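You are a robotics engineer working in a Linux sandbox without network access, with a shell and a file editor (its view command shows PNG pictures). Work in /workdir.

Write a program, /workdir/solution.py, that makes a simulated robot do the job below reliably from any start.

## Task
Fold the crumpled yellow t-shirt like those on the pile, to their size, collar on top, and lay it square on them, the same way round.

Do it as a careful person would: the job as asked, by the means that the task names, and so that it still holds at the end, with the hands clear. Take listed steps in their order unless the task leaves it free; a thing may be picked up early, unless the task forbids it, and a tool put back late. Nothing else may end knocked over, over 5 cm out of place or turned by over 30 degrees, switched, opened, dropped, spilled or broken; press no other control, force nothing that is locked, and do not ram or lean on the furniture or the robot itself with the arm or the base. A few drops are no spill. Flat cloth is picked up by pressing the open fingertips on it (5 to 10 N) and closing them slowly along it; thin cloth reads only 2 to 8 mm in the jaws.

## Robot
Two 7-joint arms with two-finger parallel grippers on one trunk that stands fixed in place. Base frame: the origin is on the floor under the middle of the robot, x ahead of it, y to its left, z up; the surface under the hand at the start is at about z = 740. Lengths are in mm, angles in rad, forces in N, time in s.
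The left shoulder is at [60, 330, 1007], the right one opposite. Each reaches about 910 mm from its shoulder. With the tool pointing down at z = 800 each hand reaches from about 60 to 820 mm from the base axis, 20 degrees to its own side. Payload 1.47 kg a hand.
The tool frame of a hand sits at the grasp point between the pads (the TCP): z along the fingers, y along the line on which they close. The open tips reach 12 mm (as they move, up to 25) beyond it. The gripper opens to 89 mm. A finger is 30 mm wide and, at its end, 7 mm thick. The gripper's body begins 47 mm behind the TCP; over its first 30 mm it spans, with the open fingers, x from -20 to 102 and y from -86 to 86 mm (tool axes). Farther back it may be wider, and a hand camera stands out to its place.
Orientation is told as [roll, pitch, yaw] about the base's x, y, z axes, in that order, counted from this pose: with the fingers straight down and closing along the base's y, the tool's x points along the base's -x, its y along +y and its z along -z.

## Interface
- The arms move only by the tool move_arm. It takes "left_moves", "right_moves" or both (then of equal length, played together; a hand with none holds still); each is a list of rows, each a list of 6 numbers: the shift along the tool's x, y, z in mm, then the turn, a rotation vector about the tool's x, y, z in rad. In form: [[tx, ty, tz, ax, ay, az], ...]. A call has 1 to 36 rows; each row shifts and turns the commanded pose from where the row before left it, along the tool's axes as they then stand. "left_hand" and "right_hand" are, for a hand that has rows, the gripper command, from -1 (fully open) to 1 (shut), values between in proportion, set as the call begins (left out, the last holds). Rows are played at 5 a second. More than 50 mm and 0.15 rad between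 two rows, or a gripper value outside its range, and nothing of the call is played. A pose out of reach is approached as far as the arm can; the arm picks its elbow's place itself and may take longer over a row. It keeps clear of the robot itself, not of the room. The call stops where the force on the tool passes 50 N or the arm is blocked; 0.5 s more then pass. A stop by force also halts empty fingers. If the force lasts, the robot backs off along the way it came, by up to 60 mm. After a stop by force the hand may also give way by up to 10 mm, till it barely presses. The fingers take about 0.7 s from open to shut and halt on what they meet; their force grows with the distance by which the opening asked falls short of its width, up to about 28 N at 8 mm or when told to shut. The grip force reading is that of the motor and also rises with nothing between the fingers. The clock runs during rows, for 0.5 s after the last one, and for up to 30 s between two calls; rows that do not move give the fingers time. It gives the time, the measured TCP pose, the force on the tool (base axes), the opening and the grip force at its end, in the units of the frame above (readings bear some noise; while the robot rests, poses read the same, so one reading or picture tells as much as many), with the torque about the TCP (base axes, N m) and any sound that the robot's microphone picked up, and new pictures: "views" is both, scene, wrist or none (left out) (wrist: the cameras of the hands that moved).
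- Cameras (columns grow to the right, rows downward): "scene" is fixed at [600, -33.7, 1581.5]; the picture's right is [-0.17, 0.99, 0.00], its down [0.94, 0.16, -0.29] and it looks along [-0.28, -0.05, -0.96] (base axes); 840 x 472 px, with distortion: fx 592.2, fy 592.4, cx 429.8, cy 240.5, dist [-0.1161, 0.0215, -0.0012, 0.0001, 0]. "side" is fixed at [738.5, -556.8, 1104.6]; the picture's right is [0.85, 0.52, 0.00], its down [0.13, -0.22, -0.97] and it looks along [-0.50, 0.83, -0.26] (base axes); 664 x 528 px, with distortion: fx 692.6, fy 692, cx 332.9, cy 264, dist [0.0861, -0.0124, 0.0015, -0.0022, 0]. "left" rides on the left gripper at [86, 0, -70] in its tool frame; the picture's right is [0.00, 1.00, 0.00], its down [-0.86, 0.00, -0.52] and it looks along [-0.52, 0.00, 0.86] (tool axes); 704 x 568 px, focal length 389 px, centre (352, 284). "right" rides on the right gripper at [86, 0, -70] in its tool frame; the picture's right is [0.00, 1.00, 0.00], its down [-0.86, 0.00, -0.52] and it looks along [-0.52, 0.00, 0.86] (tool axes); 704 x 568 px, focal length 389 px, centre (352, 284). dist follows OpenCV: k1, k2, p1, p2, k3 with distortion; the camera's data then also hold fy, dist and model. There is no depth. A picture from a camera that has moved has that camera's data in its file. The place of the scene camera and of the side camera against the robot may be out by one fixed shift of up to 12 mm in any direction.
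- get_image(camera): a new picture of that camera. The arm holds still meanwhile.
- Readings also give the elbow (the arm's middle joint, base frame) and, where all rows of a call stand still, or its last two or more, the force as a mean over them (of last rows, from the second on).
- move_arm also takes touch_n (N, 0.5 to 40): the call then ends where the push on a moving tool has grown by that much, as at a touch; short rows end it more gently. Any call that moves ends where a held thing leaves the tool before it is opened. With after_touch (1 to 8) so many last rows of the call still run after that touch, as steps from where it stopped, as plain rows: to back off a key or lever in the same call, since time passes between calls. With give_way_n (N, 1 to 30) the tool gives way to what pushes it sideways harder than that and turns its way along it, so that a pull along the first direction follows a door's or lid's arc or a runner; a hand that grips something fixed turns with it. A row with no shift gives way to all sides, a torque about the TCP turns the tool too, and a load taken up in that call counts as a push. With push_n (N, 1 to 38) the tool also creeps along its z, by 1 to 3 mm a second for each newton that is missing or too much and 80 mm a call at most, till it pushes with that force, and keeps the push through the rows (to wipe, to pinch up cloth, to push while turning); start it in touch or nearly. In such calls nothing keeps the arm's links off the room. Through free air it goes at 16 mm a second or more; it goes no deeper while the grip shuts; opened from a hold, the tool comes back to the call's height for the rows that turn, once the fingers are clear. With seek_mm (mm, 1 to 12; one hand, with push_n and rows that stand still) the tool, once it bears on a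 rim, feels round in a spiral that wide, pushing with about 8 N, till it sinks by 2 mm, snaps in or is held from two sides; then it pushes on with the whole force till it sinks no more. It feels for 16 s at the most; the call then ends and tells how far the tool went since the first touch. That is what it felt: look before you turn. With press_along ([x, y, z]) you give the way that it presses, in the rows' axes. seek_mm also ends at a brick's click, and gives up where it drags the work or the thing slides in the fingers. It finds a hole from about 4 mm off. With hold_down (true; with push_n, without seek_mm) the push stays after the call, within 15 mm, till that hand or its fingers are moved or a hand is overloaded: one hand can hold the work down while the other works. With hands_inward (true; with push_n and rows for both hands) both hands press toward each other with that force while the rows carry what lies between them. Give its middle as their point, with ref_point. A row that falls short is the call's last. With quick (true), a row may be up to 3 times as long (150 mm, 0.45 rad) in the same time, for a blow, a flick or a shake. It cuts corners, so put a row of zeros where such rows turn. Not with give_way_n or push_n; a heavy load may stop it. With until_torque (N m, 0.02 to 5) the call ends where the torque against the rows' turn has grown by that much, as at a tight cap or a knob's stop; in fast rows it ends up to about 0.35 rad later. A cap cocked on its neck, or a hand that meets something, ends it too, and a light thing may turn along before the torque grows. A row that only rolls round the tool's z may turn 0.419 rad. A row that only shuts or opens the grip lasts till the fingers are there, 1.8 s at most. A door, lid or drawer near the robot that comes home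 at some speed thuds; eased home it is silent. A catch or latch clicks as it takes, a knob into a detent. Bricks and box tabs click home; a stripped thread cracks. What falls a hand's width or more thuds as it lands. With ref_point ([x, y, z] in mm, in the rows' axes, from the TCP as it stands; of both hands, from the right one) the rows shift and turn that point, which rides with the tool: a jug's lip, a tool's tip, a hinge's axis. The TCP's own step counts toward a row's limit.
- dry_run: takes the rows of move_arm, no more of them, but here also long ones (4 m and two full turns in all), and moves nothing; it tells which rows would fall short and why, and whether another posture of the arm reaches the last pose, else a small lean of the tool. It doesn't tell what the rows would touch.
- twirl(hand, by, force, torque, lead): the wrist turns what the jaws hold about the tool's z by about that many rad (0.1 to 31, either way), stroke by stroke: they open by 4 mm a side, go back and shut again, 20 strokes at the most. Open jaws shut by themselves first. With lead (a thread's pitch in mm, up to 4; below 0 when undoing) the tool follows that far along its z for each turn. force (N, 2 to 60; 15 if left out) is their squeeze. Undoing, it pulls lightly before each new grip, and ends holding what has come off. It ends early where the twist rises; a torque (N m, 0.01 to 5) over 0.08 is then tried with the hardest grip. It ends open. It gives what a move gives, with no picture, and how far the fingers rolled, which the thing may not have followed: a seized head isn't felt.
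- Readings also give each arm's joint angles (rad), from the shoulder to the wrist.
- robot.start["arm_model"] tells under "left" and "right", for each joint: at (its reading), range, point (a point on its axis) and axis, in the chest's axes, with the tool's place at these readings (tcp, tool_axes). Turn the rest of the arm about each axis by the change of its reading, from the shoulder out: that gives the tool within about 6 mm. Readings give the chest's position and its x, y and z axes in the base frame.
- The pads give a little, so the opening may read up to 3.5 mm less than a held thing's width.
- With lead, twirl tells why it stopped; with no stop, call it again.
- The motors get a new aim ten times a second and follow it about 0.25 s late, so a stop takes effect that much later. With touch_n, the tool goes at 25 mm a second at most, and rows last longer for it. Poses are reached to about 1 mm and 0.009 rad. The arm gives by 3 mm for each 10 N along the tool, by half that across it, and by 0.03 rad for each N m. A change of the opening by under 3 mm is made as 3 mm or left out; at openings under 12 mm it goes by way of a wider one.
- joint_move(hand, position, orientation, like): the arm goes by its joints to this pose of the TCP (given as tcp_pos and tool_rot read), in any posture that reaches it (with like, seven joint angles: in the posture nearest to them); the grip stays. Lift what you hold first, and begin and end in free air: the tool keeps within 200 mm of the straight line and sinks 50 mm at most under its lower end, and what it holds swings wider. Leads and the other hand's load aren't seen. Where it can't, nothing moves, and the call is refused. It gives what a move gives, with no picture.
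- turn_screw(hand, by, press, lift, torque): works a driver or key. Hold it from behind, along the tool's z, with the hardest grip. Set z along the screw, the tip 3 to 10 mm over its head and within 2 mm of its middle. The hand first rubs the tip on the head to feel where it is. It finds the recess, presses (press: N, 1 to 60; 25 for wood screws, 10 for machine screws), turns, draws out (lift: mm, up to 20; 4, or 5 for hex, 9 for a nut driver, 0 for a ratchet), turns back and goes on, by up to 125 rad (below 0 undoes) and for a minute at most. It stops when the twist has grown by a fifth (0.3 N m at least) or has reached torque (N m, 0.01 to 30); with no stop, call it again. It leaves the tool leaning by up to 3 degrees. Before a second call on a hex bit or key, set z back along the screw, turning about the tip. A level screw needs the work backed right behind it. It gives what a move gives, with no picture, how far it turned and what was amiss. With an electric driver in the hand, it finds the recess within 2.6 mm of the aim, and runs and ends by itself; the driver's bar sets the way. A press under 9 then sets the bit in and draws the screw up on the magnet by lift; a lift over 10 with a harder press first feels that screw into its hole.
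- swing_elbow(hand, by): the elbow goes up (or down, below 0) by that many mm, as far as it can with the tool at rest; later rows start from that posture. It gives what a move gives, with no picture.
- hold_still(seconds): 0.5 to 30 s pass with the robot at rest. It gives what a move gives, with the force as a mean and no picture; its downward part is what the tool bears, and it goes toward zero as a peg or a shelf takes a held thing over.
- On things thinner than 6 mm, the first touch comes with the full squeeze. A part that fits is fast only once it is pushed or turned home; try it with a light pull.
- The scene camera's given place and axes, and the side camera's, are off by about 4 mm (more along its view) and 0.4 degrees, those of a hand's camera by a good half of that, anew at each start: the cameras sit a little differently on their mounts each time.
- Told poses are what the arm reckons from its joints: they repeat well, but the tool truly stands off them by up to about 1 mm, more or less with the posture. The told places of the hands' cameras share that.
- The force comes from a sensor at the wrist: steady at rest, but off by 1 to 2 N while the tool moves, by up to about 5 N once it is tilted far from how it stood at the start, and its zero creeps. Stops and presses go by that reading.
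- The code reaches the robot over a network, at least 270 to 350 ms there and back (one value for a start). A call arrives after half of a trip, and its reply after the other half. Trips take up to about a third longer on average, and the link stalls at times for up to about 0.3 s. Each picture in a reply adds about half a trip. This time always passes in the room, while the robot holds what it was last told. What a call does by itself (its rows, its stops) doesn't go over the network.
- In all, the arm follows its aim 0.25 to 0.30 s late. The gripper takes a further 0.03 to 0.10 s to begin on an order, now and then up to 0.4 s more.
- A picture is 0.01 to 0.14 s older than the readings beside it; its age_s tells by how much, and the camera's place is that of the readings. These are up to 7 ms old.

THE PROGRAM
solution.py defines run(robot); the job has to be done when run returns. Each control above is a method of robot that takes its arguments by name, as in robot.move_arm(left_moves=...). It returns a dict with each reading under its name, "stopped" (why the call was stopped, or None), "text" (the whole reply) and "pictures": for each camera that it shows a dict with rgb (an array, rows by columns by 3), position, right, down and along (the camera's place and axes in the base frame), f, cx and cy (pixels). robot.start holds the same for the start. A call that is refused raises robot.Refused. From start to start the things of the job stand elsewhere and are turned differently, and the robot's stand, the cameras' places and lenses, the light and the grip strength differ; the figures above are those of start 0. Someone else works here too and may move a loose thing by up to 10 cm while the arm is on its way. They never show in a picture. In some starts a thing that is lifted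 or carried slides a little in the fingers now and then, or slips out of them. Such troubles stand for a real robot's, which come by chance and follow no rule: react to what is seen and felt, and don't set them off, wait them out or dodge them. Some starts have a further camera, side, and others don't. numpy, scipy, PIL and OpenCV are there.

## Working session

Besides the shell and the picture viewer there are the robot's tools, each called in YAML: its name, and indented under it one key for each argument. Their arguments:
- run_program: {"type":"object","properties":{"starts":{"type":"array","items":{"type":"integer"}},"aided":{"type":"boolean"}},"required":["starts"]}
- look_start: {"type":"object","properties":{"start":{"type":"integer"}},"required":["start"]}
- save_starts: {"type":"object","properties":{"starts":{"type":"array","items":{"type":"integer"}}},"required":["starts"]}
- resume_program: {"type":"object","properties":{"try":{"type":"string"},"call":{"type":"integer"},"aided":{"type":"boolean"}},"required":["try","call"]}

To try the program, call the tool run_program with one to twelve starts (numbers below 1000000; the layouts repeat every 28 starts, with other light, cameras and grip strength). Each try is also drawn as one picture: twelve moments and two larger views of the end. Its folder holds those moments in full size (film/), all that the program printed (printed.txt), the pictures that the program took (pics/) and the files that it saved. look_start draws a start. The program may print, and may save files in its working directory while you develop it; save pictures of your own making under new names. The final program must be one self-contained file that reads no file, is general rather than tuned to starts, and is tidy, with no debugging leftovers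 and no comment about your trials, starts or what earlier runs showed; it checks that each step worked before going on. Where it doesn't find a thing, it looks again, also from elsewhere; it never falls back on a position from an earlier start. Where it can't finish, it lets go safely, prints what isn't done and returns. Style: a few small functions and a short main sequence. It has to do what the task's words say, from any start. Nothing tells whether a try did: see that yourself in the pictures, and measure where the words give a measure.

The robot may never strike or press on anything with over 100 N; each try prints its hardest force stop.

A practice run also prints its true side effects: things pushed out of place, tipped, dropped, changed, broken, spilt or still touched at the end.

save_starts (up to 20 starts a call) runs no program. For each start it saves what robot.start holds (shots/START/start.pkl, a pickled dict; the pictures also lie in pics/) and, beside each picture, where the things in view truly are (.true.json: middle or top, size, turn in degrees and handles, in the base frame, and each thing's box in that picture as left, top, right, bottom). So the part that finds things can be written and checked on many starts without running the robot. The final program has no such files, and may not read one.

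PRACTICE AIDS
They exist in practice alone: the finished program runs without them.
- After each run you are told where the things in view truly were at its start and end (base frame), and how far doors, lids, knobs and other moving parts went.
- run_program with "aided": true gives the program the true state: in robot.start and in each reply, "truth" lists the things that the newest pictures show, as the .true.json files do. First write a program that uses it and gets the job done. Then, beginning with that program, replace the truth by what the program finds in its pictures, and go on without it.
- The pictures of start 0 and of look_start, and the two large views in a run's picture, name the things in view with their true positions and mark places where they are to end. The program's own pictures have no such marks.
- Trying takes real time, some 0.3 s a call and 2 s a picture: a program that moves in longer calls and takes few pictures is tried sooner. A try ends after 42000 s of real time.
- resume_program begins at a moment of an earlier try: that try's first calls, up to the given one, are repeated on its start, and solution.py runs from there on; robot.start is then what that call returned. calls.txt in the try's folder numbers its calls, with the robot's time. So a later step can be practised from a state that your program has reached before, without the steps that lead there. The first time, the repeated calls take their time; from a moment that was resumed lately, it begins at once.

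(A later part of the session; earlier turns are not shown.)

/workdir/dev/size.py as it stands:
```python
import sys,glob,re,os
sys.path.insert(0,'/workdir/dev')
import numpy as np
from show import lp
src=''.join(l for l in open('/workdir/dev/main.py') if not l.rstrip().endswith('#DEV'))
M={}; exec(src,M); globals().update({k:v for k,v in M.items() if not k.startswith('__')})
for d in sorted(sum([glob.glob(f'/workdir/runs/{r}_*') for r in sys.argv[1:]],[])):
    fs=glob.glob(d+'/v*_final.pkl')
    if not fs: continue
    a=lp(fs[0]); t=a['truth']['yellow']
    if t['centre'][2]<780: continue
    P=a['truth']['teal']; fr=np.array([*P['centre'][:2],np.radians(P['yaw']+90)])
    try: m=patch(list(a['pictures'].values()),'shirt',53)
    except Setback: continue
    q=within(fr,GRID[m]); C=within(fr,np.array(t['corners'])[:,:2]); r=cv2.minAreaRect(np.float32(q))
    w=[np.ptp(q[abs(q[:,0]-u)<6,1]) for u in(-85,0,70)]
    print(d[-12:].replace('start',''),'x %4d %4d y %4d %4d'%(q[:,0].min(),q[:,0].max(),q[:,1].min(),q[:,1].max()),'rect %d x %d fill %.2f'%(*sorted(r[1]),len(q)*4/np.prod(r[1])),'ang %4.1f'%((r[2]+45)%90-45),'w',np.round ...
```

```bash
cd /workdir; sed -n 420,760p dev/main.py
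```

```text
                failure = why
        raise failure

    def shirt(self, target, height=4, **view):
        return self.search(lambda pictures: patch(pictures, "shirt", height, self.clear), target, **view)

    def find_pile(self, target):
        self.pile = self.search(find_pile, target, hands=["right"], apart=0)


# ---- The steps

def take_ends(arms, room, bias, slant):
    """Hangs the shirt by an outermost tip, trails it on the table and pinches the tail's end, or slant to the right of it."""
    expect('heap')  #DEV
    points = GRID[room.shirt((room.near + 290, room.pile[1] + 450))]
    points = points[(points[:, 0] > room.near + 20) & (points[:, 1] > room.pile[1] + 160)]
    if not len(points):
        raise Untidy("the shirt lies in a heap on the pile")
    xy, way = tip(points, np.linalg.norm(points - points.mean(0), axis=1) + points @ bias)
    across = np.clip(-130, room.pile[1] + 290, room.left - 440)
    start, drag = np.array([max(room.near + 80, 320, 230 - 0.7 * across), across]), 0.6
    arms.go({"right": pose((380, min(start[1] - 330, xy[1] - 330, -300)), 360, 0.8, 0.2)})
    arms.pinch({"left": pinch_pose("left", xy, nearest(way, 0))}, 40)
    arms.move({"left": [shifted(arms.at["left"], up=100), pose(start, 600, 0.1, 1)]}, rest=2)
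    arms.move({"left": [pose(start + far * unit(drag), *rest) for far, *rest in ((185, 555, 0.4, 1), (370, 480, 0.6, 1), (560, 370, 0.2, 0.85))]}, step=40)
    expect('tail', start + 330 * unit(drag))  #DEV
    points = GRID[room.shirt(start + 330 * unit(drag), hands=["right"], apart=230, lean=0.6)]
    xy, way = tip(points, points @ unit(drag + PI + slant))
    p = pinch_pose("right", xy, nearest(way, 0.8, PI), 0.25)
    arms.go({"right": shifted(p, (-40, -130), 130)})
    arms.pinch({"right": p}, 40)


def take_sleeves(arms, mask):
    """Pinches both sleeves of a shirt that was laid by a sleeve and a hem corner: one lies far out, one at the other end."""
    points = GRID[mask]
    side = max((1, -1), key=lambda side: np.max((points - np.median(points, 0)) @ (1, 0.7 * side)))
    tips = [tip(points, points @ towards) for towards in ((1, 0.7 * side), (-0.5, -side))]
    log('apart', np.linalg.norm(tips[0][0] - tips[1][0]), np.ptp(points, axis=0), len(points) * 4)  #DEV
    if np.ptp(points[:, 1]) < 490 or np.linalg.norm(tips[0][0] - tips[1][0]) < 400:
        raise Setback("the shirt didn't spread out")
    arms.pinch({hand: pinch_pose(hand, xy, way) for hand, (xy, way) in zip(HANDS[::side], tips)}, 40)


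def lay_out(arms, room):
    """Stretches the shirt between the hands and lays it down towards the robot."""
    end, drop = np.array([max(room.collar[0] + 70, room.near + 80), room.collar[1]]), 355
    hold = Hold(arms)
    hold.grips = {hand: (nearest(PI / 2, heading, PI), 0) for hand, (heading, _) in hold.grips.items()}
    hold.width = np.clip(hold.width, 230, 430)
    if GHOST: hold.width = 430  #DEV
    arms.move({hand: [shifted(arms.at[hand], up=70 * (hand == "right")), hold.station(hand, end + (290, 0), drop + 20)] for hand in HANDS})
    if GHOST: arms.move({hand: shifted(arms.at[hand], (0, SIDE[hand] * 35)) for hand in HANDS})  #DEV
    if GHOST: return hold.__setattr__('width', 495), hold.carry([(end + (left * (drop + 25), 0), high * drop) for left, high in LAY] + [(end, 14)]), arms.release(HANDS)  #DEV
    arms.move({hand: shifted(arms.at[hand], (0, SIDE[hand] * (560 - hold.width) / 2)) for hand in HANDS}, step=5, touch_n=3)
    hold.width = Hold(arms, 5).width
    log('width', hold.width)  #DEV
    hold.carry([(end + (left * (drop + 25), 0), high * drop) for left, high in LAY] + [(end, 14)], step=40)
    arms.release(HANDS)


def lift_hem(arms, room, mask, body):
    """Swings the hem up so that the top of the shirt, which lies folded back, flips open; lays it down again."""
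    fold = np.clip(min(reach_along(mask, body, at)[0] for at in (50, -50)), 100, 200)
    corners = {hand: (reach_along(mask, body, SIDE[hand] * 148)[1] - 21, SIDE[hand] * 148) for hand in HANDS}
    log('fold', fold, corners)  #DEV
    arms.pinch({hand: pinch_pose(hand, place(body, corners[hand]), body[2], 0.2) for hand in HANDS}, 32)
    hold, end = Hold(arms, -2), room.collar + (LENGTH - 20, 0)
    top, height = place(body, (fold - 50, 0)), (LENGTH - 45 - min(fold, 140)) / LAY[0, 1]
    rise = [(hold.middle + left * (top - hold.middle), 8 + high * height, hold.turn) for left, high in LAY[::-1]]
    hold.carry(rise[:2], step=35)
    hold.carry(rise[2:], rest=2, quick=True)
    snap(arms, 'top')  #DEV
    hold.carry([(end + left * (top - end), high * height, left * hold.turn) for left, high in LAY[1:]] + [(end, 14)], step=35)
    arms.release(HANDS)


def survey(arms, room):
    """The spread shirt's outline, its frame, how far its hem misses the pattern, and whether its print shows."""
    def find(pictures):
        mask = patch(pictures, "shirt", 4, room.clear)
        return mask, *find_body(mask, 0), any((colours(p, 4)["print"] & mask).sum() * CELL ** 2 > 1500 for p in pictures)

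    return room.search(find, room.collar + (250, 0))


def open_out(arms, room):
    """Lays the shirt out by its sleeves and lifts its hem till it lies flat, back up; returns its outline and frame."""
    for last in (False, False, True):
        lay_out(arms, room)
        expect('laid', np.r_[room.collar - (95, 0), 0])  #DEV
        mask, body, miss, _ = survey(arms, room)
        if miss < 8 or last:
            break
        take_sleeves(arms, mask)
    for leeway in (24, 45):
        if miss > 8:
            raise Setback("the shirt didn't spread out")
        lift_hem(arms, room, mask, body)
        expect(np.r_[room.collar, 0], [169, 169])  #DEV
        mask, body, miss, printed = survey(arms, room)
        tuck = max(reach_along(mask, body, side * across)[0] - along for along, across in SHOULDER for side in (1, -1))
        sleeve = min(reach_across(mask, body, side, 0, 280) for side in (1, -1))
        log('tops', [int(reach_along(mask, body, v)[0]) for v in (150, 100, 50, 0, -50, -100, -150)], int(tuck), int(sleeve), printed)  #DEV
        if printed and tuck < 70:
            raise Setback("the shirt lies front up")
        if miss < 6 and tuck < leeway and sleeve > HALF_WIDTH + 25:
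            return mask, find_body(mask, body[2], 240)[0]
    raise Rumpled("the shirt doesn't lie flat")


def arc(p, line, out, share, rise, tilt=0.0):
    """The pose after that share of half a turn about a fold line; out points from the line to the pose."""
    radius, angle = (p[:2] - line) @ out, share * PI
    p = turned(p, 2 * share * (nearest(bearing(out) + PI / 2, p[3], PI) - p[3]))
    tilt -= share * place([0, 0, p[3]], p[4:]) @ out
    p = shifted(p, radius * (np.cos(angle) - 1) * out, tilt=tilt * out)
    p[2] = TABLE + 8 + 0.85 * radius * np.sin(angle) + (rise - 8) * share
    return p


def swing(p, body, side, half, shares, tilt):
    """The poses that turn a side of the shirt over, so that half is left of its width."""
    return [arc(p, place(body, (0, side * half)), side * unit(body[2] + PI / 2), share, 24, tilt * share) for share in shares]


def corner_pose(hand, mask, body, side):
    """Where the hand pinches the side's edge, as near to the hem as it reaches with ease."""
    for along in (450, 435, 420):
        edge = reach_across(mask, body, side, along - 12, along + 12)
        p = pinch_pose(hand, place(body, (along, side * (edge - 18))), body[2], 0.1)
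        if p[4] < 0.6:
            break
    log('corner', along, p[3:], spare_reach(hand, p))  #DEV
    return p


def shoulder_lag(room, body, side):
    """How far the shoulders have stayed behind as the shirt was drawn to that side, seen by the free hand."""
    expect(body, [169, 169])  #DEV
    mask = room.shirt(place(body, (300, 0)), hands=[HANDS[side > 0]])
    shoulders = place(find_body(mask, body[2], 240, [-side])[0], (100, 0))
    log('lag', -side * within(body, shoulders)[1])  #DEV
    return np.clip(-side * within(body, shoulders)[1], -5, 40)


def fold_side(arms, room, mask, body, side, half, drag):
    """Turns one side over by its sleeve and, if in reach, its hem corner, after drawing the shirt that far to this side."""
    near, far = HANDS[::side]
    out, aside = side * unit(body[2] + PI / 2), pose(place(body, (330, -side * 330)), 300, body[2], 0.3)
    points = GRID[mask][within(body, GRID[mask])[:, 0] < 230]
    sleeve = tip(points, points @ (out - 0.3 * unit(body[2])), 25)[0]
    grips = {near: pinch_pose(near, sleeve, body[2], np.interp(sleeve[0], (300, 400, 500), (0, 0.25, 0.6))), far: corner_pose(far, mask, body, side)}
    if grips[far][4] > 0.6 and not drag:
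        del grips[far]
        arms.go({far: aside})
    arms.pinch(grips, 36, 7.5)
    curled = max(SLEEVE - reach_across(mask, body, side, 0, 280), 0)
    shares, half, grip = np.linspace(0.15, 1, 8), half - 0.15 * curled - 7 * (far not in grips), arms.at[near]
    paths = {near: swing(grip, body, side, half, np.clip(shares, 0.25, 0.75), -0.25), far: swing(arms.at[far], body, side, 100, shares, 0.7)}
    arms.move({hand: [paths[hand][0]] + [shifted(p, drag * out) for p in paths[hand]] for hand in grips}, step=25)
    snap(arms, 'over')  #DEV
    if far in grips:
        arms.release([far])
        arms.go({far: aside})
    if drag:
        grip, body = shifted(grip, drag * out), body + [*(drag * out), 0]
        half -= 0.8 * (shoulder_lag(room, body, side) - 6)
    arms.move({near: swing(grip, body, side, half, (0.87, 1), 0.55)}, step=25)
    arms.release([near], stroke=-25 * out)
    return body


def fold_corner(arms, mask, body, side):
    """Turns a hem corner over that still lies open."""
    hand = HANDS[side < 0]
    arms.pinch({hand: corner_pose(hand, mask, body, side)}, 36, 7.5)
    arms.move({hand: swing(arms.at[hand], body, side, 92, np.linspace(0.15, 1, 8), 0.7)}, step=25)
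    arms.release([hand])


def fold_sides(arms, room, mask, body):
    first = -1 if body[1] > -10 else 1
    goal, half = np.clip(first * 45, room.pile[1] + 290, room.left - 185), 120
    for side, drag in ((first, max(first * (goal - body[1]), 0)), (-first, 0)):
        body = fold_side(arms, room, mask, body, side, half, drag)
        for tries in range(3):
            expect(body, [169 if s == -first == -side else 103 for s in (1, -1)])  #DEV
            mask = room.shirt(place(body, (LENGTH / 2, 0)), 8)
            if side == first:
                body = find_body(mask, body[2], 240, [-side])[0]
            log('reach', [round(reach_across(mask, body, side, u - 25, u + 25)) for u in range(50, 460, 50)])  #DEV
            if reach_across(mask, body, side, 380, LENGTH) < HALF_FOLDED[1] + 15:
                break
            if tries == 2:
                raise Setback("a hem corner didn't fold over")
            fold_corner(arms, mask, body, side)
        bulge = reach_across(mask, body, side, 0, 380) - HALF_FOLDED[1]
        if bulge > 38:
            raise Setback("a sleeve didn't fold over")
        half -= 0.6 * (bulge - 5)
    return mask, body


def fold_half(arms, mask, body):
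    """Turns the hem over onto the collar."""
    body, edges = centre_line(mask, body, 70, LENGTH - 25)
    arms.pinch({hand: pinch_pose(hand, place(body, (LENGTH - 22, edge - SIDE[hand] * 24)), body[2] - SIDE[hand] * PI / 2, 0.55)
                for hand, edge in zip(HANDS, edges[-1])}, 38, 7)
    line, out, start = place(body, (263, 0)), unit(body[2]), dict(arms.at)
    arms.move({hand: [arc(start[hand], line, out, share, 46) for share in np.linspace(0, 1, 9)[1:]] for hand in HANDS}, step=25)
    snap(arms, 'half')  #DEV
    arms.release(HANDS)
    return body


def slide_pile(arms, room, by):
    """Pushes the pile sideways by its foot, with the open fingers; to the right they reach in under what lies on it."""
    way, skew, lean, height, contact = (1, -0.06, 0, -5, 131) if by > 0 else (-1, 0.11, 0.5, -1, 108)
    start, end = (pose(room.pile[:2] + (0, y - way * contact), height, way * PI / 2 + skew, lean) for y in (-45 * way, by))
    arms.go({"right": shifted(start, up=140)}, opening=89)
    arms.move({"right": start})
    arms.move({"right": end}, step=14)
    snap(arms, 'slid')  #DEV
    for up in (0, 60, 140):
        arms.move({"right": shifted(end, (0, -way * 45), up)})
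    room.pile, room.slid = room.pile + (0, by, 0), room.slid + by
    if GHOST: D['slid'] = room.slid  #DEV


def fetch_pile(arms, room, body):
    """Slides the pile towards the packet if the left hand would have to tilt far to reach over it."""
    def tilt(shift):
        return reachable("left", pose(room.pile[:2] + (167, 72 + shift), 310, -PI / 2, 0.64))[5]

    arms.go({"left": view_pose("left", (450, max(room.pile[1] + 400, 0)), 150, 0.33)})
    room.find_pile(room.pile[:2])
    gap = place(body, (130, 0))[1] - room.pile[1] - 2 * HALF_FOLDED[1] - 30
    if tilt(0) > 0.85 and gap > 10:
        slide_pile(arms, room, next((shift for shift in np.arange(0, gap, 10) if tilt(shift) < 0.45), gap))
        room.find_pile(room.pile[:2])


def stack(arms, room, body):
    """Lifts the packet by its fold and lays it on the pile from the far edge to the near one."""
    expect('packet', body)  #DEV
    mask = room.shirt(place(body, (160, 0)), 15)
    spine = np.percentile(within(body, GRID[mask])[:, 0], 99)
    body, edges = centre_line(mask, body, 80, spine - 15)
    log('spine', spine)  #DEV
    grips = {hand: place(body, (spine - 12, edge - inset)) for hand, edge, inset in zip(HANDS, edges[-1], (30, -22))}
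    arms.go({"right": pose(grips["right"] - (60, 100), 260, 0.3 - PI / 2)})
    arms.pinch({hand: pinch_pose(hand, grips[hand], body[2] - PI / 2, lean) for hand, lean in zip(HANDS, (0.42, -0.1))}, 44, 7)
    hold = Hold(arms, -3)
    hold.carry([(hold.middle - back * unit(body[2]), height, hold.turn) for back, height in ((20, 90), (60, 190), (100, 310))], step=30, rest=2)
    snap(arms, 'spine')  #DEV
    hold.grips["left"] += (0, 0.22)

    def station(left, height):
        return place(room.pile, (258 * left - 91, edges[-1].mean() - 2)), PILE_HEIGHT + height, room.pile[2], 0.7 * (1 - left)

    hold.carry([station(1, 268)], step=30, rest=3)
    hold.carry([station(left, max(8 + high * 234, 40)) for left, high in LAY] + [station(0, 32)], step=25)
    snap(arms, 'on')  #DEV
    arms.release(HANDS, 36)
    arms.move({"left": shifted(arms.at["left"], (0, 100), 80)})
    arms.go({"left": pose((480, max(room.pile[1] + 550, 150)), 360, -PI / 2, 0.3)})


def inspect_pile(arms, room):
    """Checks that the packet has the pile's size and place, and that nothing sticks out."""
    expect('packet', np.r_[place(room.pile, (-120, 0)), room.pile[2]])  #DEV
    inside = within(room.pile, GRID[room.shirt(room.pile[:2], PILE_HEIGHT + 12, hands=["right"], apart=0)])
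    outer, bulk = (np.percentile(inside, [share, 100 - share], 0) * [[-1], [1]] for share in (0.05, 3))
    over, sticking = outer - HALF_FOLDED, outer - bulk - 0.06 * HALF_FOLDED
    log('onpile', over.ravel().round(), sticking.ravel().round())  #DEV
    if max(np.abs(over).max(), np.abs(over.sum(0)).max()) > 25 or sticking.max() > 15:
        raise Untidy("the shirt doesn't lie square on the pile")


def return_pile(arms, room):
    if room.slid:
        slide_pile(arms, room, -room.slid)


def let_go(arms, room):
    """Frees the hands; a shirt that is held up is first trailed down onto the mat."""
    held = [hand for hand in arms.holding if arms.read[hand + "_opening"] > 0.5 and arms.at[hand][2] > TABLE + 30][:1]
    free, middle, arms.holding = [hand for hand in HANDS if hand not in held], room.collar + (200, 0), set()
    arms.release(free)
    for hand, other in zip(held, free):
        aside = SIDE[other] * max(SIDE[other] * middle[1] + 480, SIDE[other] * arms.at[other][1] + 100)
        arms.go({other: pose((400, aside), 360, 0, 0.2)})
        arms.move({hand: [shifted(arms.at[hand], up=max(TABLE + 300 - arms.at[hand][2], 0)),
                          pose(middle - (0, 130), 420, 0, 0.6), pose(middle + (0, 130), 50, 0, 0.2)]}, step=40)
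        arms.release([hand])


def take_off(arms, room):
    """Takes the shirt off the pile, for another go."""
    arms.pinch({"right": shifted(pinch_pose("right", place(room.pile, (70, -80)), 0), up=PILE_HEIGHT + 10)}, 44)
    let_go(arms, room)


def fold_and_stack(arms, room, setback):
    """One go at the job; after a setback it begins at the end of the shirt that is likeliest to be a free corner."""
    if isinstance(setback, Untidy):
        take_off(arms, room)
    if setback:
        take_ends(arms, room, (-0.5, 1 if isinstance(setback, Rumpled) else -1), 0)
    else:
        take_ends(arms, room, (0, 0.1), 0.8)
    mask, body = open_out(arms, room)
    mask, body = fold_sides(arms, room, mask, body)
    body = fold_half(arms, mask, body)
    fetch_pile(arms, room, body)
    stack(arms, room, body)
    inspect_pile(arms, room)


def run(robot):
    arms, setback = Arms(robot), None
    try:
        room = Room(arms)
    except Setback as why:
        return print(f"Not done, and nothing was touched: {why}.")
    for _ in range(V['attempts']):
        try:
            setback = fold_and_stack(arms, room, setback)
        except Setback as why:
            log('      ! setback', why)  #DEV
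            setback = why
            let_go(arms, room)
        return_pile(arms, room)
        if not setback:
            break
    arms.look(room.pile[:2], ["right"], 0)  #DEV
    snap(arms, 'end')  #DEV
    print(f"Not done: {setback}." if setback else "The shirt lies folded on the pile.")
```

```bash
cd /workdir; cat dev/story.sh; dev/story.sh 033; python3 dev/size.py 033; cat dev/harness.py
```

```text
#!/bin/bash
for d in /workdir/runs/$1_*; do echo ${d##*start} $(grep -E '^(width|tops|onpile|body|apart)|setback|forced' $d/log.txt | sed -E 's/body \[[^]]*\] ([0-9]+\.?[0-9]?)[0-9]*/m\1/; s/width ([0-9]+).*/w\1/; s/apart ([0-9]+).*/a\1/; s/ +! setback the shirt/ !/; s/, /,/g; s/\.0\b//g; s/False//' | tr '\n' ' '); done
384 w513 m4.6 m2.5 tops [37,11,-9,10,-7,16,32] 6 212 m3 m1.8 m1.7 onpile [5,-3,-10,-5] [1,8,9,2]
448 w508 m3.3 m2.9 tops [29,4,-9,0,-11,9,28] 0 217 m2.9 m1.9 m1.8 onpile [-4,-4,0,0] [3,6,5,6]
451 w511 m5.3 m2.8 tops [30,5,-14,0,-13,4,33] -2 210 m2.8 m1.5 m1.5 onpile [1,1,1,-3] [5,8,3,4]
452 w519 m3.4 m3.2 tops [24,-2,-17,3,-17,3,32] -3 202 m3.6 m1.7 m1.8 onpile [-2,-1,-1,-7] [3,5,9,3]
454 w533 m4.3 m3.8 tops [32,6,-15,6,-15,0,25] -3 220 m4.6 m1.3 m1.4 onpile [5,-4,-9,-10] [2,4,8,1]
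455 w536 m3.3 m3.5 tops [26,2,-3,3,-4,17,45] 9 238 m3.9 m1.9 m1.9 onpile [-8,-1,3,-2] [3,3,3,6]
458 w513 m3.8 m3.6 tops [28,6,-12,2,-15,5,29] -2 232 m4.1 m2.6 m2.7 ! setback the arms stopped short w548 m12.6 a392 ! didn't spread out w555 m10.8 a365 ! didn't spread out
459 w512 m3.1 m2.6 tops [25,8,-3,5,-5,18,41] 8 238 m2.7 m2.5 m3 onpile [-4,7,4,1] [3,10,13,4]
461 w514 m3.1 m3.2 tops [28,6,-11,12,-9,12,35] 2 204 m3 m2.5 m2.4 onpile [-4,5,-2,-7] [2,11,6,3]
466 w500 m4.2 m3.1 tops [30,5,-8,6,-7,12,33] 2 220 m2.9 m2.1 m2.3 ! setback the arms stopped short w548 m11.7 a393 ! didn't spread out w550 m12.6 a354 ! didn't spread out
471 w518 m2.4 m3.1 tops [19,0,-13,3,-14,6,30] -3 200 m3.2 m2 m2.2 onpile [-1,-10,0,-2] [3,3,4,2]
475 w524 m3.5 m2.5 tops [29,3,-10,12,-15,4,24] 0 215 m2.9 m1.5 m1.6 onpile [5,10,-5,2] [2,7,7,7]
033_384 x -134  108 y -100  107 rect 208 x 242 fill 0.90 ang -3.0 w [197, 197, 209] corners [[85, -106], [91, 103], [-116, 97], [-115, -92]] neck [97, -9] top 825.0
033_448 x -118  127 y -103  109 rect 211 x 241 fill 0.91 ang -3.0 w [191, 197, 211] corners [[99, -100], [117, 94], [-97, 101], [-110, -81]] neck [117, 0] top 828.0
033_451 x -125  122 y -109  107 rect 215 x 244 fill 0.91 ang -3.0 w [193, 203, 214] corners [[100, -109], [116, 103], [-106, 91], [-116, -91]] neck [124, -9] top 825.0
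033_452 x -118  122 y -109   98 rect 205 x 241 fill 0.90 ang -2.0 w [190, 201, 205] corners [[98, 88], [-103, 90], [-110, -91], [102, -108]] neck [110, -16] top 824.0
033_454 x -130  111 y -105   97 rect 202 x 239 fill 0.93 ang -2.5 w [188, 194, 200] corners [[95, 86], [-108, 92], [-119, -92], [88, -103]] neck [101, -25] top 820.0
033_455 x -111  130 y -106  106 rect 211 x 242 fill 0.92 ang -1.0 w [196, 210, 198] corners [[132, 79], [-78, 107], [-97, -94], [125, -96]] neck [129, 6] top 824.0
033_459 x -119  127 y -120  106 rect 228 x 239 fill 0.88 ang -6.8 w [200, 213, 224] corners [[110, 104], [-99, 93], [-106, -92], [82, -111]] neck [103, -13] top 821.0
033_461 x -121  120 y -114  100 rect 212 x 239 fill 0.89 ang -3.0 w [185, 201, 211] corners [[90, -115], [111, 93], [-103, 93], [-114, -84]] neck [112, -12] top 825.0
033_471 x -121  122 y -100  106 rect 207 x 243 fill 0.93 ang -0.9 w [194, 200, 205] corners [[105, -105], [114, 91], [-98, 95], [-107, -94]] neck [119, -12] top 824.0
033_475 x -132  113 y -116  106 rect 218 x 246 fill 0.94 ang -3.0 w [213, 219, 213] corners [[89, -124], [99, 87], [-114, 104], [-110, -100]] neck [110, -22] top 823.0

# ======== dev harness
import time, pickle, os, re, inspect
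LOG = open('log.txt', 'a')
def log(*a): print(*[np.round(x, 2).tolist() if isinstance(x, (np.ndarray, float, np.floating)) else x for x in a], file=LOG, flush=True)
START = int((re.findall(r'start(\d+)', os.getcwd()) or [0])[0]); LAYOUT = START % 28
PILES={0:(491,-438),1:(491,-338),2:(541,-338),3:(491,-538),4:(541,-488),5:(491,-338),6:(541,-338),7:(441,-88),8:(491,-438),9:(441,-488),10:(491,-638),11:(491,-438),12:(441,-338),13:(591,-438),14:(491,-238),15:(491,-438),16:(541,-388),17:(441,-388),18:(491,-638),19:(491,-438),20:(491,-488),21:(441,-188),22:(441,-288),23:(591,-538),24:(441,-388),25:(491,-438),26:(591,-438),27:(641,-288)}
HEAPS={0: [562, -3, 540, 141], 1: [471, 67, 450, 211], 2: [632, 141, 648, 287], 3: [516, -102, 565, 35], 4: [522, -3, 507, 143], 5: [496, 166, 501, 312], 6: [533, 54, 526, 200], 7: [487, 427, 527, 568], 8: [483, -25, 492, 120], 9: [428, -56, 420, 90], 10: [554, -242, 545, -96], 11: [583, -15, 606, 130], 12: [484, 50, 461, 194], 13: [581, -29, 596, 117], 14: [471, 208, 438, 350], 15: [520, -47, 480, 94], 16: [561, 4, 604, 144], 17: [553, 94, 503, 231], 18: [572, -162, 621, -24], 19: [462, -10, 412, 127], 20: [475, -86, 416, 48], 21: [472, 316, 452, 460], 22: [410, 160, 458, 298], 23: [598, -144, 624, 0], 24: [508, 65, 566, 199], 25: [473, -4, 530, 130], 26: [594, -13, 647, 123], 27: [645, 217, 638, 363]}
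D = dict(n=0, k=0, t0=time.time(), truth={}, expect=None)
def where():
    names = [f.function for f in inspect.stack(0)[1:]]
    names = names[:names.index('job')] if 'job' in names else names
    return '.'.join(n for n in names[::-1] if n not in ('note', 'move', 'keep', 'stay', 'carry', 'shirt', 'search', 'run', 'snap', 'fold_and_stack') and n[0] != '<')
def take(rep):
    for t in rep.get('truth') or []: D['truth'][t['name'].replace('folded ', '').split()[0]] = t
def note(arms, rep, hands, text=True):
    L = arms.read
    log(f"[{D['n']}] {'L%d ' % LAYOUT if GHOST else ''}{where()} t={L['t']}",
        *[f"| {h[0]} {np.round(arms.at[h][:3]).astype(int).tolist()} {np.round(arms.at[h][3:],2).tolist()} F{L[h+'_ft_force']} o{L[h+'_opening']}" + f" J{np.round(L[h+'_joint angles'],1).tolist()}"  for h in hands])
    extra = [l for l in rep.get('text', '').split('\n') if text and not l.startswith(('left_', 'right_', 't:', 'chest')) and 'joints allow' not in l and 'so far' not in l and 'as much as was asked' not in l]
    if extra: log('      !', ' / '.join(extra).replace('out of reach, approached as far as the arm can', '')[:400])
    y = D['truth'].get('yellow')
    if y and not GHOST: log('      truth', np.array(y['own_corners']).astype(int).tolist(), 'neck', np.array(y['neck']).astype(int).tolist(), 'top', y['top_z'], 'open', y['lies_open'])
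def save(arms, pictures, name):
    D['k'] += 1
    pics = {c: dict(p, rgb=cv2.imencode('.jpg', p['rgb'], [1, 97])[1]) for c, p in pictures.items()}
    pickle.dump(dict(pictures=pics, truth=D['truth'], call=D['n'], pose=arms.at), open(f"v{D['k']:02d}_{name}.pkl", 'wb'))
def keep(arms, pictures):
    if not GHOST: save(arms, dict(zip(HANDS[-len(pictures):], pictures)), ([w for w in where().split('.') if w not in ('look', '')] or ['final'])[-1].strip('_'))
def snap(arms, name):
    if not GHOST and 'side' in arms.robot.start['pictures']: save(arms, arms.robot.get_image(camera='side')['pictures'], name)
def expect(*a): D['expect'] = a
PATTERN = np.array([(14, 0), (11, 30), (0, 58), (10, 65), (52, 155), (90, 217), (135, 261), (212, 205), (201, 172)], float)
def ghost_mask(kind):
    e = D['expect']; m = np.zeros(GRID.shape[:2], np.uint8)
    if kind == 'pile': poly = place([*PILES[LAYOUT], 0], [(116, 105), (116, -105), (-116, -105), (-116, 105)]) + (0, D['slid'])
    elif kind == 'mat': poly = place([*PILES[LAYOUT], 0], [(449, 843), (449, -172), (-251, -172), (-251, 843)])
    elif isinstance(e[0], str) and e[0] == 'heap':
        c, t = np.array(HEAPS[LAYOUT], float).reshape(2, 2); poly = place([*c, bearing(t - c)], [(146, 0), (0, 100), (-100, 0), (0, -100)])
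    elif isinstance(e[0], str) and e[0] == 'tail': poly = place([*e[1], 0.6], [(-20, 0), (100, 70), (100, -70)])
    elif isinstance(e[0], str) and e[0] == 'laid': poly = place(e[1], [(140, 250), (200, 169), (475, 169), (475, -169), (200, -169), (140, -250)])
    elif isinstance(e[0], str): poly = place(e[1], [(0, 108), (240, 108), (240, -108), (0, -108)])
    else:
        half = {s: np.array([*PATTERN, (475, 169)] if h > 150 else [*PATTERN[:4], (30, h), (475, h)]) * [1, s] for s, h in zip((1, -1), e[1])}
        poly = place(e[0], np.vstack([half[1], half[-1][::-1]]))
    cv2.fillPoly(m, [np.int32(np.round((poly - GRID[0, 0]) / CELL))[:, ::-1].copy()], 1)
    return m > 0
class Proxy:
    def __init__(s, r): s.r = r; s.start = r.start; s.Refused = r.Refused; take(r.start)
    def __getattr__(s, name):
        def call(**kw):
            rep = getattr(s.r, name)(**kw); D['n'] += 1; take(rep); return rep
        return call
_run = run
def job(robot): _run(robot)
def run(robot):
    global LAYOUT, TABLE, PILE_HEIGHT
    log('variant', V); p = Proxy(robot)
    if not GHOST: return job(p)
    TABLE = 810.0; PILE_HEIGHT = 20.0
    for LAYOUT in GHOSTS[START]:
        D['slid'] = 0; job(p); p.start = dict(p.start, **{k: v for k, v in p.get_image(camera='left').items() if k != 'pictures'})
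        p.start.update({k: v for k, v in p.hold_still(seconds=0.5).items() if k != 'pictures'})
GHOST = False
```

```bash
cd /workdir; for s in 458 466; do n=$(grep -n 'stopped short' runs/033_start$s/log.txt | head -1 | cut -d: -f1); sed -n "$((n-50)),$((n+6))p" runs/033_start$s/log.txt | grep -v truth | cut -c1-330; echo; done
```

```text
[76] fold_sides.look.go.unwind t=195.4 | r [511, -186, 1212] [1.57, 0.33, -0.0] F[-0.7, -0.7, -0.4] o30.5 J[-0.3, 0.1, 0.4, 1.2, 0.3, 1.8, -1.4]
[77] fold_sides.look.go t=199.2 | l [511, 216, 1212] [-1.57, 0.33, 0.0] F[0.1, -0.5, -0.2] o88.8 J[-0.6, 0.1, 0.7, 1.2, 0.3, 1.8, -1.4] | r [511, -186, 1212] [1.57, 0.33, 0.0] F[-0.6, -0.8, -0.8] o88.8 J[-0.3, 0.1, 0.4, 1.2, 0.3, 1.8, -1.4]
reach [109, 108, 107, 108, 109, 108, 105, 101, 95]
edges [[102.0, 99.0, 96.0, 96.0, 93.0, 87.0, 80.0], [-109.0, -107.0, -106.0, -108.0, -106.0, -100.0, -93.0]]
[80] fold_half.pinch.go t=204.2 | l [722, 89, 836] [-1.5, 0.55, 0.0] F[-0.1, -0.8, -0.1] o38.1 J[-0.2, 0.9, 0.6, 1.3, 0.1, 0.9, -1.4] | r [731, -36, 836] [1.65, 0.55, 0.0] F[-1.2, -1.4, -1.0] o38.1 J[0.1, 1.0, 0.3, 0.9, 0.3, 1.1, -1.5]
[81] fold_half.pinch t=206.3 | l [722, 89, 756] [-1.5, 0.55, 0.0] F[-0.2, -0.8, 0.4] o38.1 J[-0.2, 1.0, 0.6, 1.3, 0.0, 0.8, -1.4] | r [731, -36, 756] [1.65, 0.55, 0.0] F[-1.4, -1.1, -1.0] o38.1 J[0.1, 1.1, 0.3, 1.0, 0.3, 1.0, -1.6]
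[82] fold_half.pinch t=207.8 | l [723, 85, 751] [-1.49, 0.55, 0.0] F[-1.0, -0.1, 4.0] o38.1 J[-0.2, 1.1, 0.6, 1.3, 0.0, 0.8, -1.4] | r [730, -31, 750] [1.65, 0.55, 0.0] F[-1.2, -1.7, 0.5] o38.1 J[0.1, 1.2, 0.3, 0.9, 0.3, 1.0, -1.6]
[83] fold_half.pinch t=209.3 | l [724, 83, 751] [-1.5, 0.55, 0.0] F[-0.7, 0.5, 6.2] o38.1 J[-0.2, 1.1, 0.6, 1.3, 0.0, 0.8, -1.4] | r [731, -30, 749] [1.65, 0.55, -0.0] F[-1.5, -2.4, 4.2] o38.1 J[0.1, 1.2, 0.3, 0.9, 0.3, 1.0, -1.6]
[84] fold_half.pinch t=215.1 | l [725, 82, 752] [-1.5, 0.55, 0.0] F[-0.4, -0.4, 8.5] o6.4 J[-0.2, 1.1, 0.6, 1.3, 0.0, 0.8, -1.4] | r [732, -28, 749] [1.65, 0.55, -0.0] F[-2.5, -2.0, 7.0] o2.8 J[0.1, 1.2, 0.3, 0.9, 0.3, 1.0, -1.6]
[85] fold_half t=221.0 | l [340, 53, 786] [-1.49, 0.55, -0.0] F[-0.2, -0.8, 0.2] o5.3 J[-0.5, -0.1, 1.2, 2.7, 1.4, 0.5, -2.1] | r [347, -55, 779] [1.65, 0.55, 0.0] F[-1.4, -1.4, -0.6] o2.5 J[0.0, 0.0, 0.6, 2.6, 1.2, 0.5, -2.1]
[87] fold_half.release t=223.7 | l [340, 53, 786] [-1.49, 0.55, -0.0] F[-0.4, -0.8, 0.2] o30.0 J[-0.5, -0.1, 1.2, 2.7, 1.4, 0.5, -2.1] | r [347, -55, 779] [1.65, 0.55, 0.0] F[-1.4, -1.5, -0.7] o30.5 J[0.0, 0.0, 0.6, 2.6, 1.2, 0.5, -2.1]
[88] fold_half.release t=225.3 | l [338, 76, 884] [-1.49, 0.55, -0.0] F[-0.4, -0.8, 0.0] o30.0 J[-0.4, -0.6, 0.8, 2.7, 1.2, 1.0, -1.8] | r [349, -79, 877] [1.65, 0.55, 0.0] F[-1.4, -1.2, -0.8] o30.5 J[-0.0, -0.4, 0.5, 2.7, 1.0, 0.9, -1.9]
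[89] fetch_pile.go t=227.8 | l [452, 201, 1206] [-1.57, 0.33, -0.01] F[-0.3, -0.5, 0.0] o30.0 J[-0.6, -0.2, 0.6, 1.5, 0.5, 1.8, -1.5]
[90] fetch_pile.find_pile.look.go t=231.6 | r [472, -602, 1188] [1.58, 0.12, -0.07] F[-0.5, -0.6, -0.2] o88.8 J[-0.5, 0.2, -0.2, 1.0, 0.2, 1.9, -2.2]
pile [492.0, -637.0] [206.0, 232.0] 90.0
[92] stack.look.go t=235.7 | l [434, 205, 1212] [-1.57, 0.33, 0.0] F[-0.2, -0.5, 0.0] o88.8 J[-0.6, -0.3, 0.5, 1.5, 0.5, 1.8, -1.5] | r [434, -197, 1212] [1.57, 0.33, 0.0] F[-0.9, -0.9, -0.2] o88.8 J[-0.2, -0.2, 0.3, 1.5, 0.4, 1.8, -1.4]
edges [[105.0, 104.0, 103.0, 101.0, 101.0, 100.0, 99.0], [-104.0, -105.0, -106.0, -103.0, -104.0, -103.0, -102.0]]
spine 242.11
[95] stack.go t=243.1 | r [449, -170, 1000] [-1.27, 0.0, 0.0] F[-0.5, -0.2, 0.3] o88.8 J[-0.9, -0.5, 1.1, 2.1, 0.4, 1.4, 1.3]
[96] stack.go.unwind t=245.5 | r [449, -170, 1000] [-1.27, -0.0, -0.0] F[-0.7, 0.1, 0.6] o88.8 J[0.3, -0.2, 0.1, 2.1, 0.0, 1.3, 1.6]
[97] stack.go t=246.5 | r [449, -170, 1000] [-1.27, 0.0, 0.0] F[-0.2, 0.1, 0.7] o88.8 J[0.3, -0.2, 0.1, 2.1, 0.0, 1.3, 1.6]
[98] stack.pinch.go t=249.3 | l [500, 78, 834] [-1.51, 0.42, 0.0] F[-0.3, -0.6, 0.3] o43.7 J[-0.5, 0.2, 0.9, 2.3, 0.3, 0.6, -1.4] | r [509, -70, 829] [-1.51, -0.1, 0.0] F[-0.6, 0.1, 0.1] o44.5 J[0.3, 0.3, 0.2, 2.1, 0.1, 0.8, 2.0]
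[99] stack.pinch t=250.6 | l [500, 78, 754] [-1.51, 0.42, 0.0] F[-0.3, -0.8, 1.4] o43.7 J[-0.3, 0.5, 0.8, 2.3, 0.2, 0.3, -1.4] | r [509, -70, 749] [-1.51, -0.1, 0.0] F[-0.3, -0.4, 1.1] o44.5 J[0.3, 0.4, 0.2, 2.1, 0.0, 0.6, 2.0]
[100] stack.pinch t=252.0 | l [500, 77, 752] [-1.51, 0.42, -0.0] F[-1.5, 0.2, 6.4] o44.0 J[-0.3, 0.5, 0.7, 2.3, 0.2, 0.3, -1.4] | r [510, -70, 746] [-1.5, -0.09, 0.0] F[-1.7, -0.9, 5.7] o44.8 J[0.3, 0.4, 0.2, 2.1, 0.0, 0.6, 2.0]
[101] stack.pinch t=253.5 | l [501, 75, 753] [-1.51, 0.42, 0.0] F[-0.7, -1.3, 7.0] o6.4 J[-0.3, 0.5, 0.8, 2.3, 0.2, 0.3, -1.4] | r [510, -70, 747] [-1.5, -0.1, 0.0] F[-1.6, 0.1, 6.4] o6.4 J[0.3, 0.4, 0.2, 2.1, 0.0, 0.6, 2.0]
[102] stack t=257.2 | l [401, 70, 1050] [-1.51, 0.42, 0.0] F[-0.2, -1.2, -0.4] o5.9 J[-0.5, -0.5, 0.7, 2.2, 0.8, 1.3, -1.5] | r [410, -77, 1050] [-1.5, -0.1, 0.0] F[-0.5, 0.1, -0.2] o6.4 J[0.4, -0.2, 0.2, 2.0, 0.1, 1.3, 2.0]
[104] stack t=263.7 | l [599, -423, 1042] [-1.57, 1.14, 0.89] F[0.9, -6.6, 0.0] o5.6 J[0.7, 1.4, 1.1, 0.4, -0.5, 0.3, -1.5] | r [604, -581, 1044] [-1.55, -0.09, 0.02] F[-1.0, 3.9, -0.4] o6.4 J[-0.3, 0.5, -0.3, 1.1, 0.2, 1.6, 1.0]
      ! left hand : row 24 (row 24: the arm is stretched; short by 12.0 mm and 0.017 rad)
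      ! setback the arms stopped short
[105] let_go.release t=265.4 | r [604, -581, 1044] [-1.55, -0.09, 0.02] F[-0.7, -0.2, -0.1] o30.5 J[-0.3, 0.5, -0.3, 1.1, 0.2, 1.6, 1.0]
[106] let_go.release t=267.6 | r [603, -585, 1149] [-1.55, 0.0, 0.21] F[-0.7, 0.1, 0.5] o30.5 J[-0.3, 0.4, -0.3, 1.0, 0.2, 1.6, 1.0]
[107] let_go.go t=271.1 | r [400, -685, 1100] [0.0, 0.2, 0.0] F[-0.3, -0.2, -0.1] o30.5 J[-0.5, -0.1, -0.4, 1.7, 0.1, 1.4, -0.9]

[76] fold_sides.look.go.unwind t=195.5 | r [508, -191, 1213] [1.57, 0.33, 0.01] F[-0.2, -0.1, 0.2] o29.4 J[-0.3, 0.1, 0.4, 1.2, 0.3, 1.8, -1.4]
[77] fold_sides.look.go t=200.0 | l [509, 210, 1212] [-1.57, 0.33, 0.0] F[-0.2, 0.2, 0.2] o88.7 J[1.1, 0.1, -1.1, 1.3, 0.4, 1.8, -1.5] | r [509, -191, 1212] [1.57, 0.33, 0.0] F[-0.1, -0.1, 0.0] o88.3 J[-0.3, 0.1, 0.4, 1.2, 0.3, 1.8, -1.4]
reach [103, 104, 105, 106, 105, 105, 104, 103, 101]
edges [[106.0, 102.0, 98.0, 95.0, 92.0, 87.0, 79.0], [-103.0, -103.0, -106.0, -105.0, -105.0, -103.0, -100.0]]
[80] fold_half.pinch.go t=205.0 | l [720, 83, 836] [-1.52, 0.55, 0.0] F[-0.1, 0.5, 0.2] o38.1 J[0.6, 1.0, -0.7, 1.2, 1.2, 1.3, -1.8] | r [727, -48, 836] [1.62, 0.55, 0.0] F[-0.2, -0.2, -0.1] o37.5 J[0.0, 1.0, 0.4, 1.0, 0.2, 1.1, -1.5]
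[81] fold_half.pinch t=207.1 | l [720, 83, 756] [-1.52, 0.55, 0.0] F[0.0, 0.5, 0.2] o38.1 J[0.6, 1.1, -0.7, 1.2, 1.3, 1.2, -1.9] | r [727, -48, 756] [1.62, 0.55, 0.0] F[-0.2, -0.1, -0.2] o37.5 J[0.0, 1.1, 0.4, 1.0, 0.2, 0.9, -1.6]
[82] fold_half.pinch t=208.6 | l [722, 78, 750] [-1.51, 0.55, 0.0] F[-0.3, 1.1, 3.3] o38.4 J[0.6, 1.1, -0.7, 1.2, 1.3, 1.2, -1.9] | r [730, -44, 750] [1.62, 0.55, -0.01] F[-0.1, -0.5, 1.4] o37.5 J[0.0, 1.1, 0.4, 1.0, 0.2, 0.9, -1.6]
[83] fold_half.pinch t=210.1 | l [722, 78, 750] [-1.51, 0.55, 0.0] F[-0.2, 1.8, 5.8] o38.4 J[0.6, 1.1, -0.7, 1.2, 1.3, 1.2, -1.9] | r [730, -43, 749] [1.62, 0.55, -0.01] F[-0.6, -1.6, 5.5] o37.5 J[0.0, 1.1, 0.4, 1.0, 0.2, 0.9, -1.6]
[84] fold_half.pinch t=216.0 | l [723, 76, 751] [-1.52, 0.55, 0.01] F[-0.5, 0.7, 8.0] o5.9 J[0.6, 1.1, -0.7, 1.2, 1.3, 1.2, -1.9] | r [730, -41, 750] [1.63, 0.55, -0.01] F[-1.6, -0.4, 7.7] o4.7 J[0.0, 1.1, 0.4, 1.0, 0.2, 0.9, -1.6]
[85] fold_half t=221.9 | l [340, 55, 786] [-1.52, 0.55, 0.0] F[0.4, -0.1, -0.2] o5.3 J[2.0, -0.3, -1.4, 2.8, 1.0, 0.2, -1.9] | r [344, -62, 786] [1.62, 0.55, 0.0] F[-0.2, -0.2, -0.2] o4.7 J[-0.1, -0.0, 0.7, 2.7, 1.2, 0.5, -2.1]
[87] fold_half.release t=224.5 | l [340, 55, 786] [-1.52, 0.55, 0.0] F[-0.2, 0.0, -0.4] o30.1 J[2.1, -0.3, -1.4, 2.8, 1.0, 0.2, -1.9] | r [344, -62, 786] [1.62, 0.55, 0.0] F[-0.2, -0.2, -0.3] o30.1 J[-0.1, -0.0, 0.7, 2.7, 1.2, 0.5, -2.1]
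[88] fold_half.release t=227.0 | l [338, 79, 884] [-1.52, 0.55, 0.0] F[0.2, 0.2, 0.0] o30.1 J[1.1, -0.5, -0.6, 2.8, 0.4, 0.5, -1.3] | r [346, -85, 884] [1.62, 0.55, 0.0] F[-0.2, -0.2, -0.3] o30.1 J[-0.1, -0.4, 0.6, 2.7, 1.0, 0.9, -1.9]
[89] fetch_pile.go t=229.5 | l [450, 201, 1212] [-1.57, 0.33, 0.0] F[-0.2, 0.5, 0.7] o30.1 J[1.0, -0.2, -0.7, 1.5, 0.2, 1.7, -1.3]
[90] fetch_pile.find_pile.look.go t=233.0 | r [472, -599, 1188] [1.58, 0.13, -0.07] F[0.1, 0.0, 0.1] o88.3 J[-0.6, 0.2, -0.1, 1.1, 0.2, 1.9, -2.2]
pile [492.24, -637.11] [229.96, 207.45] 1.12
[92] stack.look.go t=236.4 | l [431, 202, 1212] [-1.57, 0.33, 0.0] F[-0.1, -0.2, -0.1] o88.3 J[1.0, -0.3, -0.7, 1.6, 0.1, 1.7, -1.2] | r [431, -199, 1212] [1.57, 0.33, 0.0] F[-0.5, -0.2, 0.0] o88.3 J[-0.3, -0.2, 0.4, 1.5, 0.4, 1.8, -1.4]
edges [[105.0, 104.0, 102.0, 101.0, 100.0, 100.0, 99.0], [-102.0, -103.0, -102.0, -102.0, -101.0, -103.0, -102.0]]
spine 244.97
[95] stack.go t=243.4 | r [447, -174, 1000] [-1.27, 0.0, 0.0] F[-0.4, 0.1, 0.1] o88.3 J[-1.1, -0.6, 1.1, 2.1, 0.6, 1.4, 1.2]
[96] stack.go.unwind t=246.0 | r [448, -174, 1000] [-1.27, -0.0, 0.0] F[-0.6, 0.0, 0.1] o88.3 J[0.3, -0.2, 0.1, 2.1, 0.0, 1.3, 1.6]
[97] stack.go t=247.1 | r [447, -174, 1000] [-1.27, 0.0, 0.0] F[-0.4, -0.4, 0.5] o88.3 J[0.3, -0.2, 0.1, 2.1, 0.0, 1.3, 1.6]
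[98] stack.pinch.go t=249.9 | l [502, 75, 834] [-1.53, 0.42, 0.0] F[-0.6, 0.5, 0.0] o44.3 J[1.0, 0.2, -0.6, 2.2, 0.8, 0.7, -1.7] | r [507, -74, 829] [-1.53, -0.1, 0.0] F[-0.7, -0.6, 0.0] o43.7 J[0.3, 0.3, 0.2, 2.1, 0.1, 0.8, 2.0]
[99] stack.pinch t=251.4 | l [502, 75, 754] [-1.53, 0.42, 0.0] F[-0.6, 0.4, 3.9] o45.0 J[0.9, 0.4, -0.5, 2.2, 1.1, 0.7, -2.0] | r [507, -74, 749] [-1.53, -0.1, 0.0] F[-0.7, -0.1, 0.7] o44.0 J[0.3, 0.4, 0.2, 2.1, 0.1, 0.6, 2.0]
[100] stack.pinch t=252.9 | l [500, 74, 750] [-1.53, 0.41, -0.01] F[-0.7, 1.7, 6.4] o45.0 J[0.9, 0.4, -0.5, 2.2, 1.1, 0.7, -2.0] | r [507, -74, 746] [-1.53, -0.1, -0.0] F[-1.1, -0.4, 5.1] o44.0 J[0.3, 0.4, 0.2, 2.1, 0.1, 0.6, 2.0]
[101] stack.pinch t=254.9 | l [500, 73, 751] [-1.53, 0.42, -0.01] F[-1.6, -0.7, 7.7] o7.1 J[0.9, 0.4, -0.5, 2.2, 1.1, 0.7, -2.0] | r [508, -73, 747] [-1.53, -0.11, 0.0] F[-0.5, 0.7, 6.3] o7.1 J[0.3, 0.4, 0.2, 2.1, 0.1, 0.6, 2.0]
[102] stack t=258.6 | l [400, 71, 1050] [-1.53, 0.42, 0.0] F[-0.2, -0.3, -0.7] o6.8 J[1.0, -0.4, -0.5, 2.2, 0.2, 1.1, -1.0] | r [408, -78, 1050] [-1.53, -0.11, 0.0] F[-0.7, 0.0, -0.4] o6.8 J[0.4, -0.2, 0.2, 2.0, 0.1, 1.3, 2.1]
[104] stack t=264.8 | l [600, -420, 1044] [-1.56, 1.16, 0.88] F[0.3, -2.7, 0.0] o6.5 J[0.9, 1.3, -0.0, 0.3, 1.0, 0.4, -2.0] | r [603, -571, 1050] [-1.55, -0.09, 0.01] F[-1.2, 3.1, -0.1] o6.8 J[-0.3, 0.5, -0.3, 1.1, 0.2, 1.6, 1.0]
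      ! left hand : row 23 (row 23: the arm is stretched; short by 4.0 mm and 0.0 rad)
      ! setback the arms stopped short
[105] let_go.release t=266.1 | r [603, -571, 1050] [-1.55, -0.09, 0.01] F[-0.6, -0.1, 0.2] o30.1 J[-0.3, 0.5, -0.3, 1.1, 0.2, 1.6, 1.0]
[106] let_go.release t=267.8 | r [603, -575, 1155] [-1.55, -0.0, 0.21] F[-0.8, -0.1, 0.8] o30.1 J[-0.2, 0.4, -0.3, 1.0, 0.2, 1.6, 1.0]
[107] let_go.go t=271.4 | r [400, -675, 1100] [0.0, 0.2, 0.0] F[-0.5, -0.1, 0.0] o30.1 J[-0.4, -0.1, -0.4, 1.7, 0.1, 1.4, -0.9]
```

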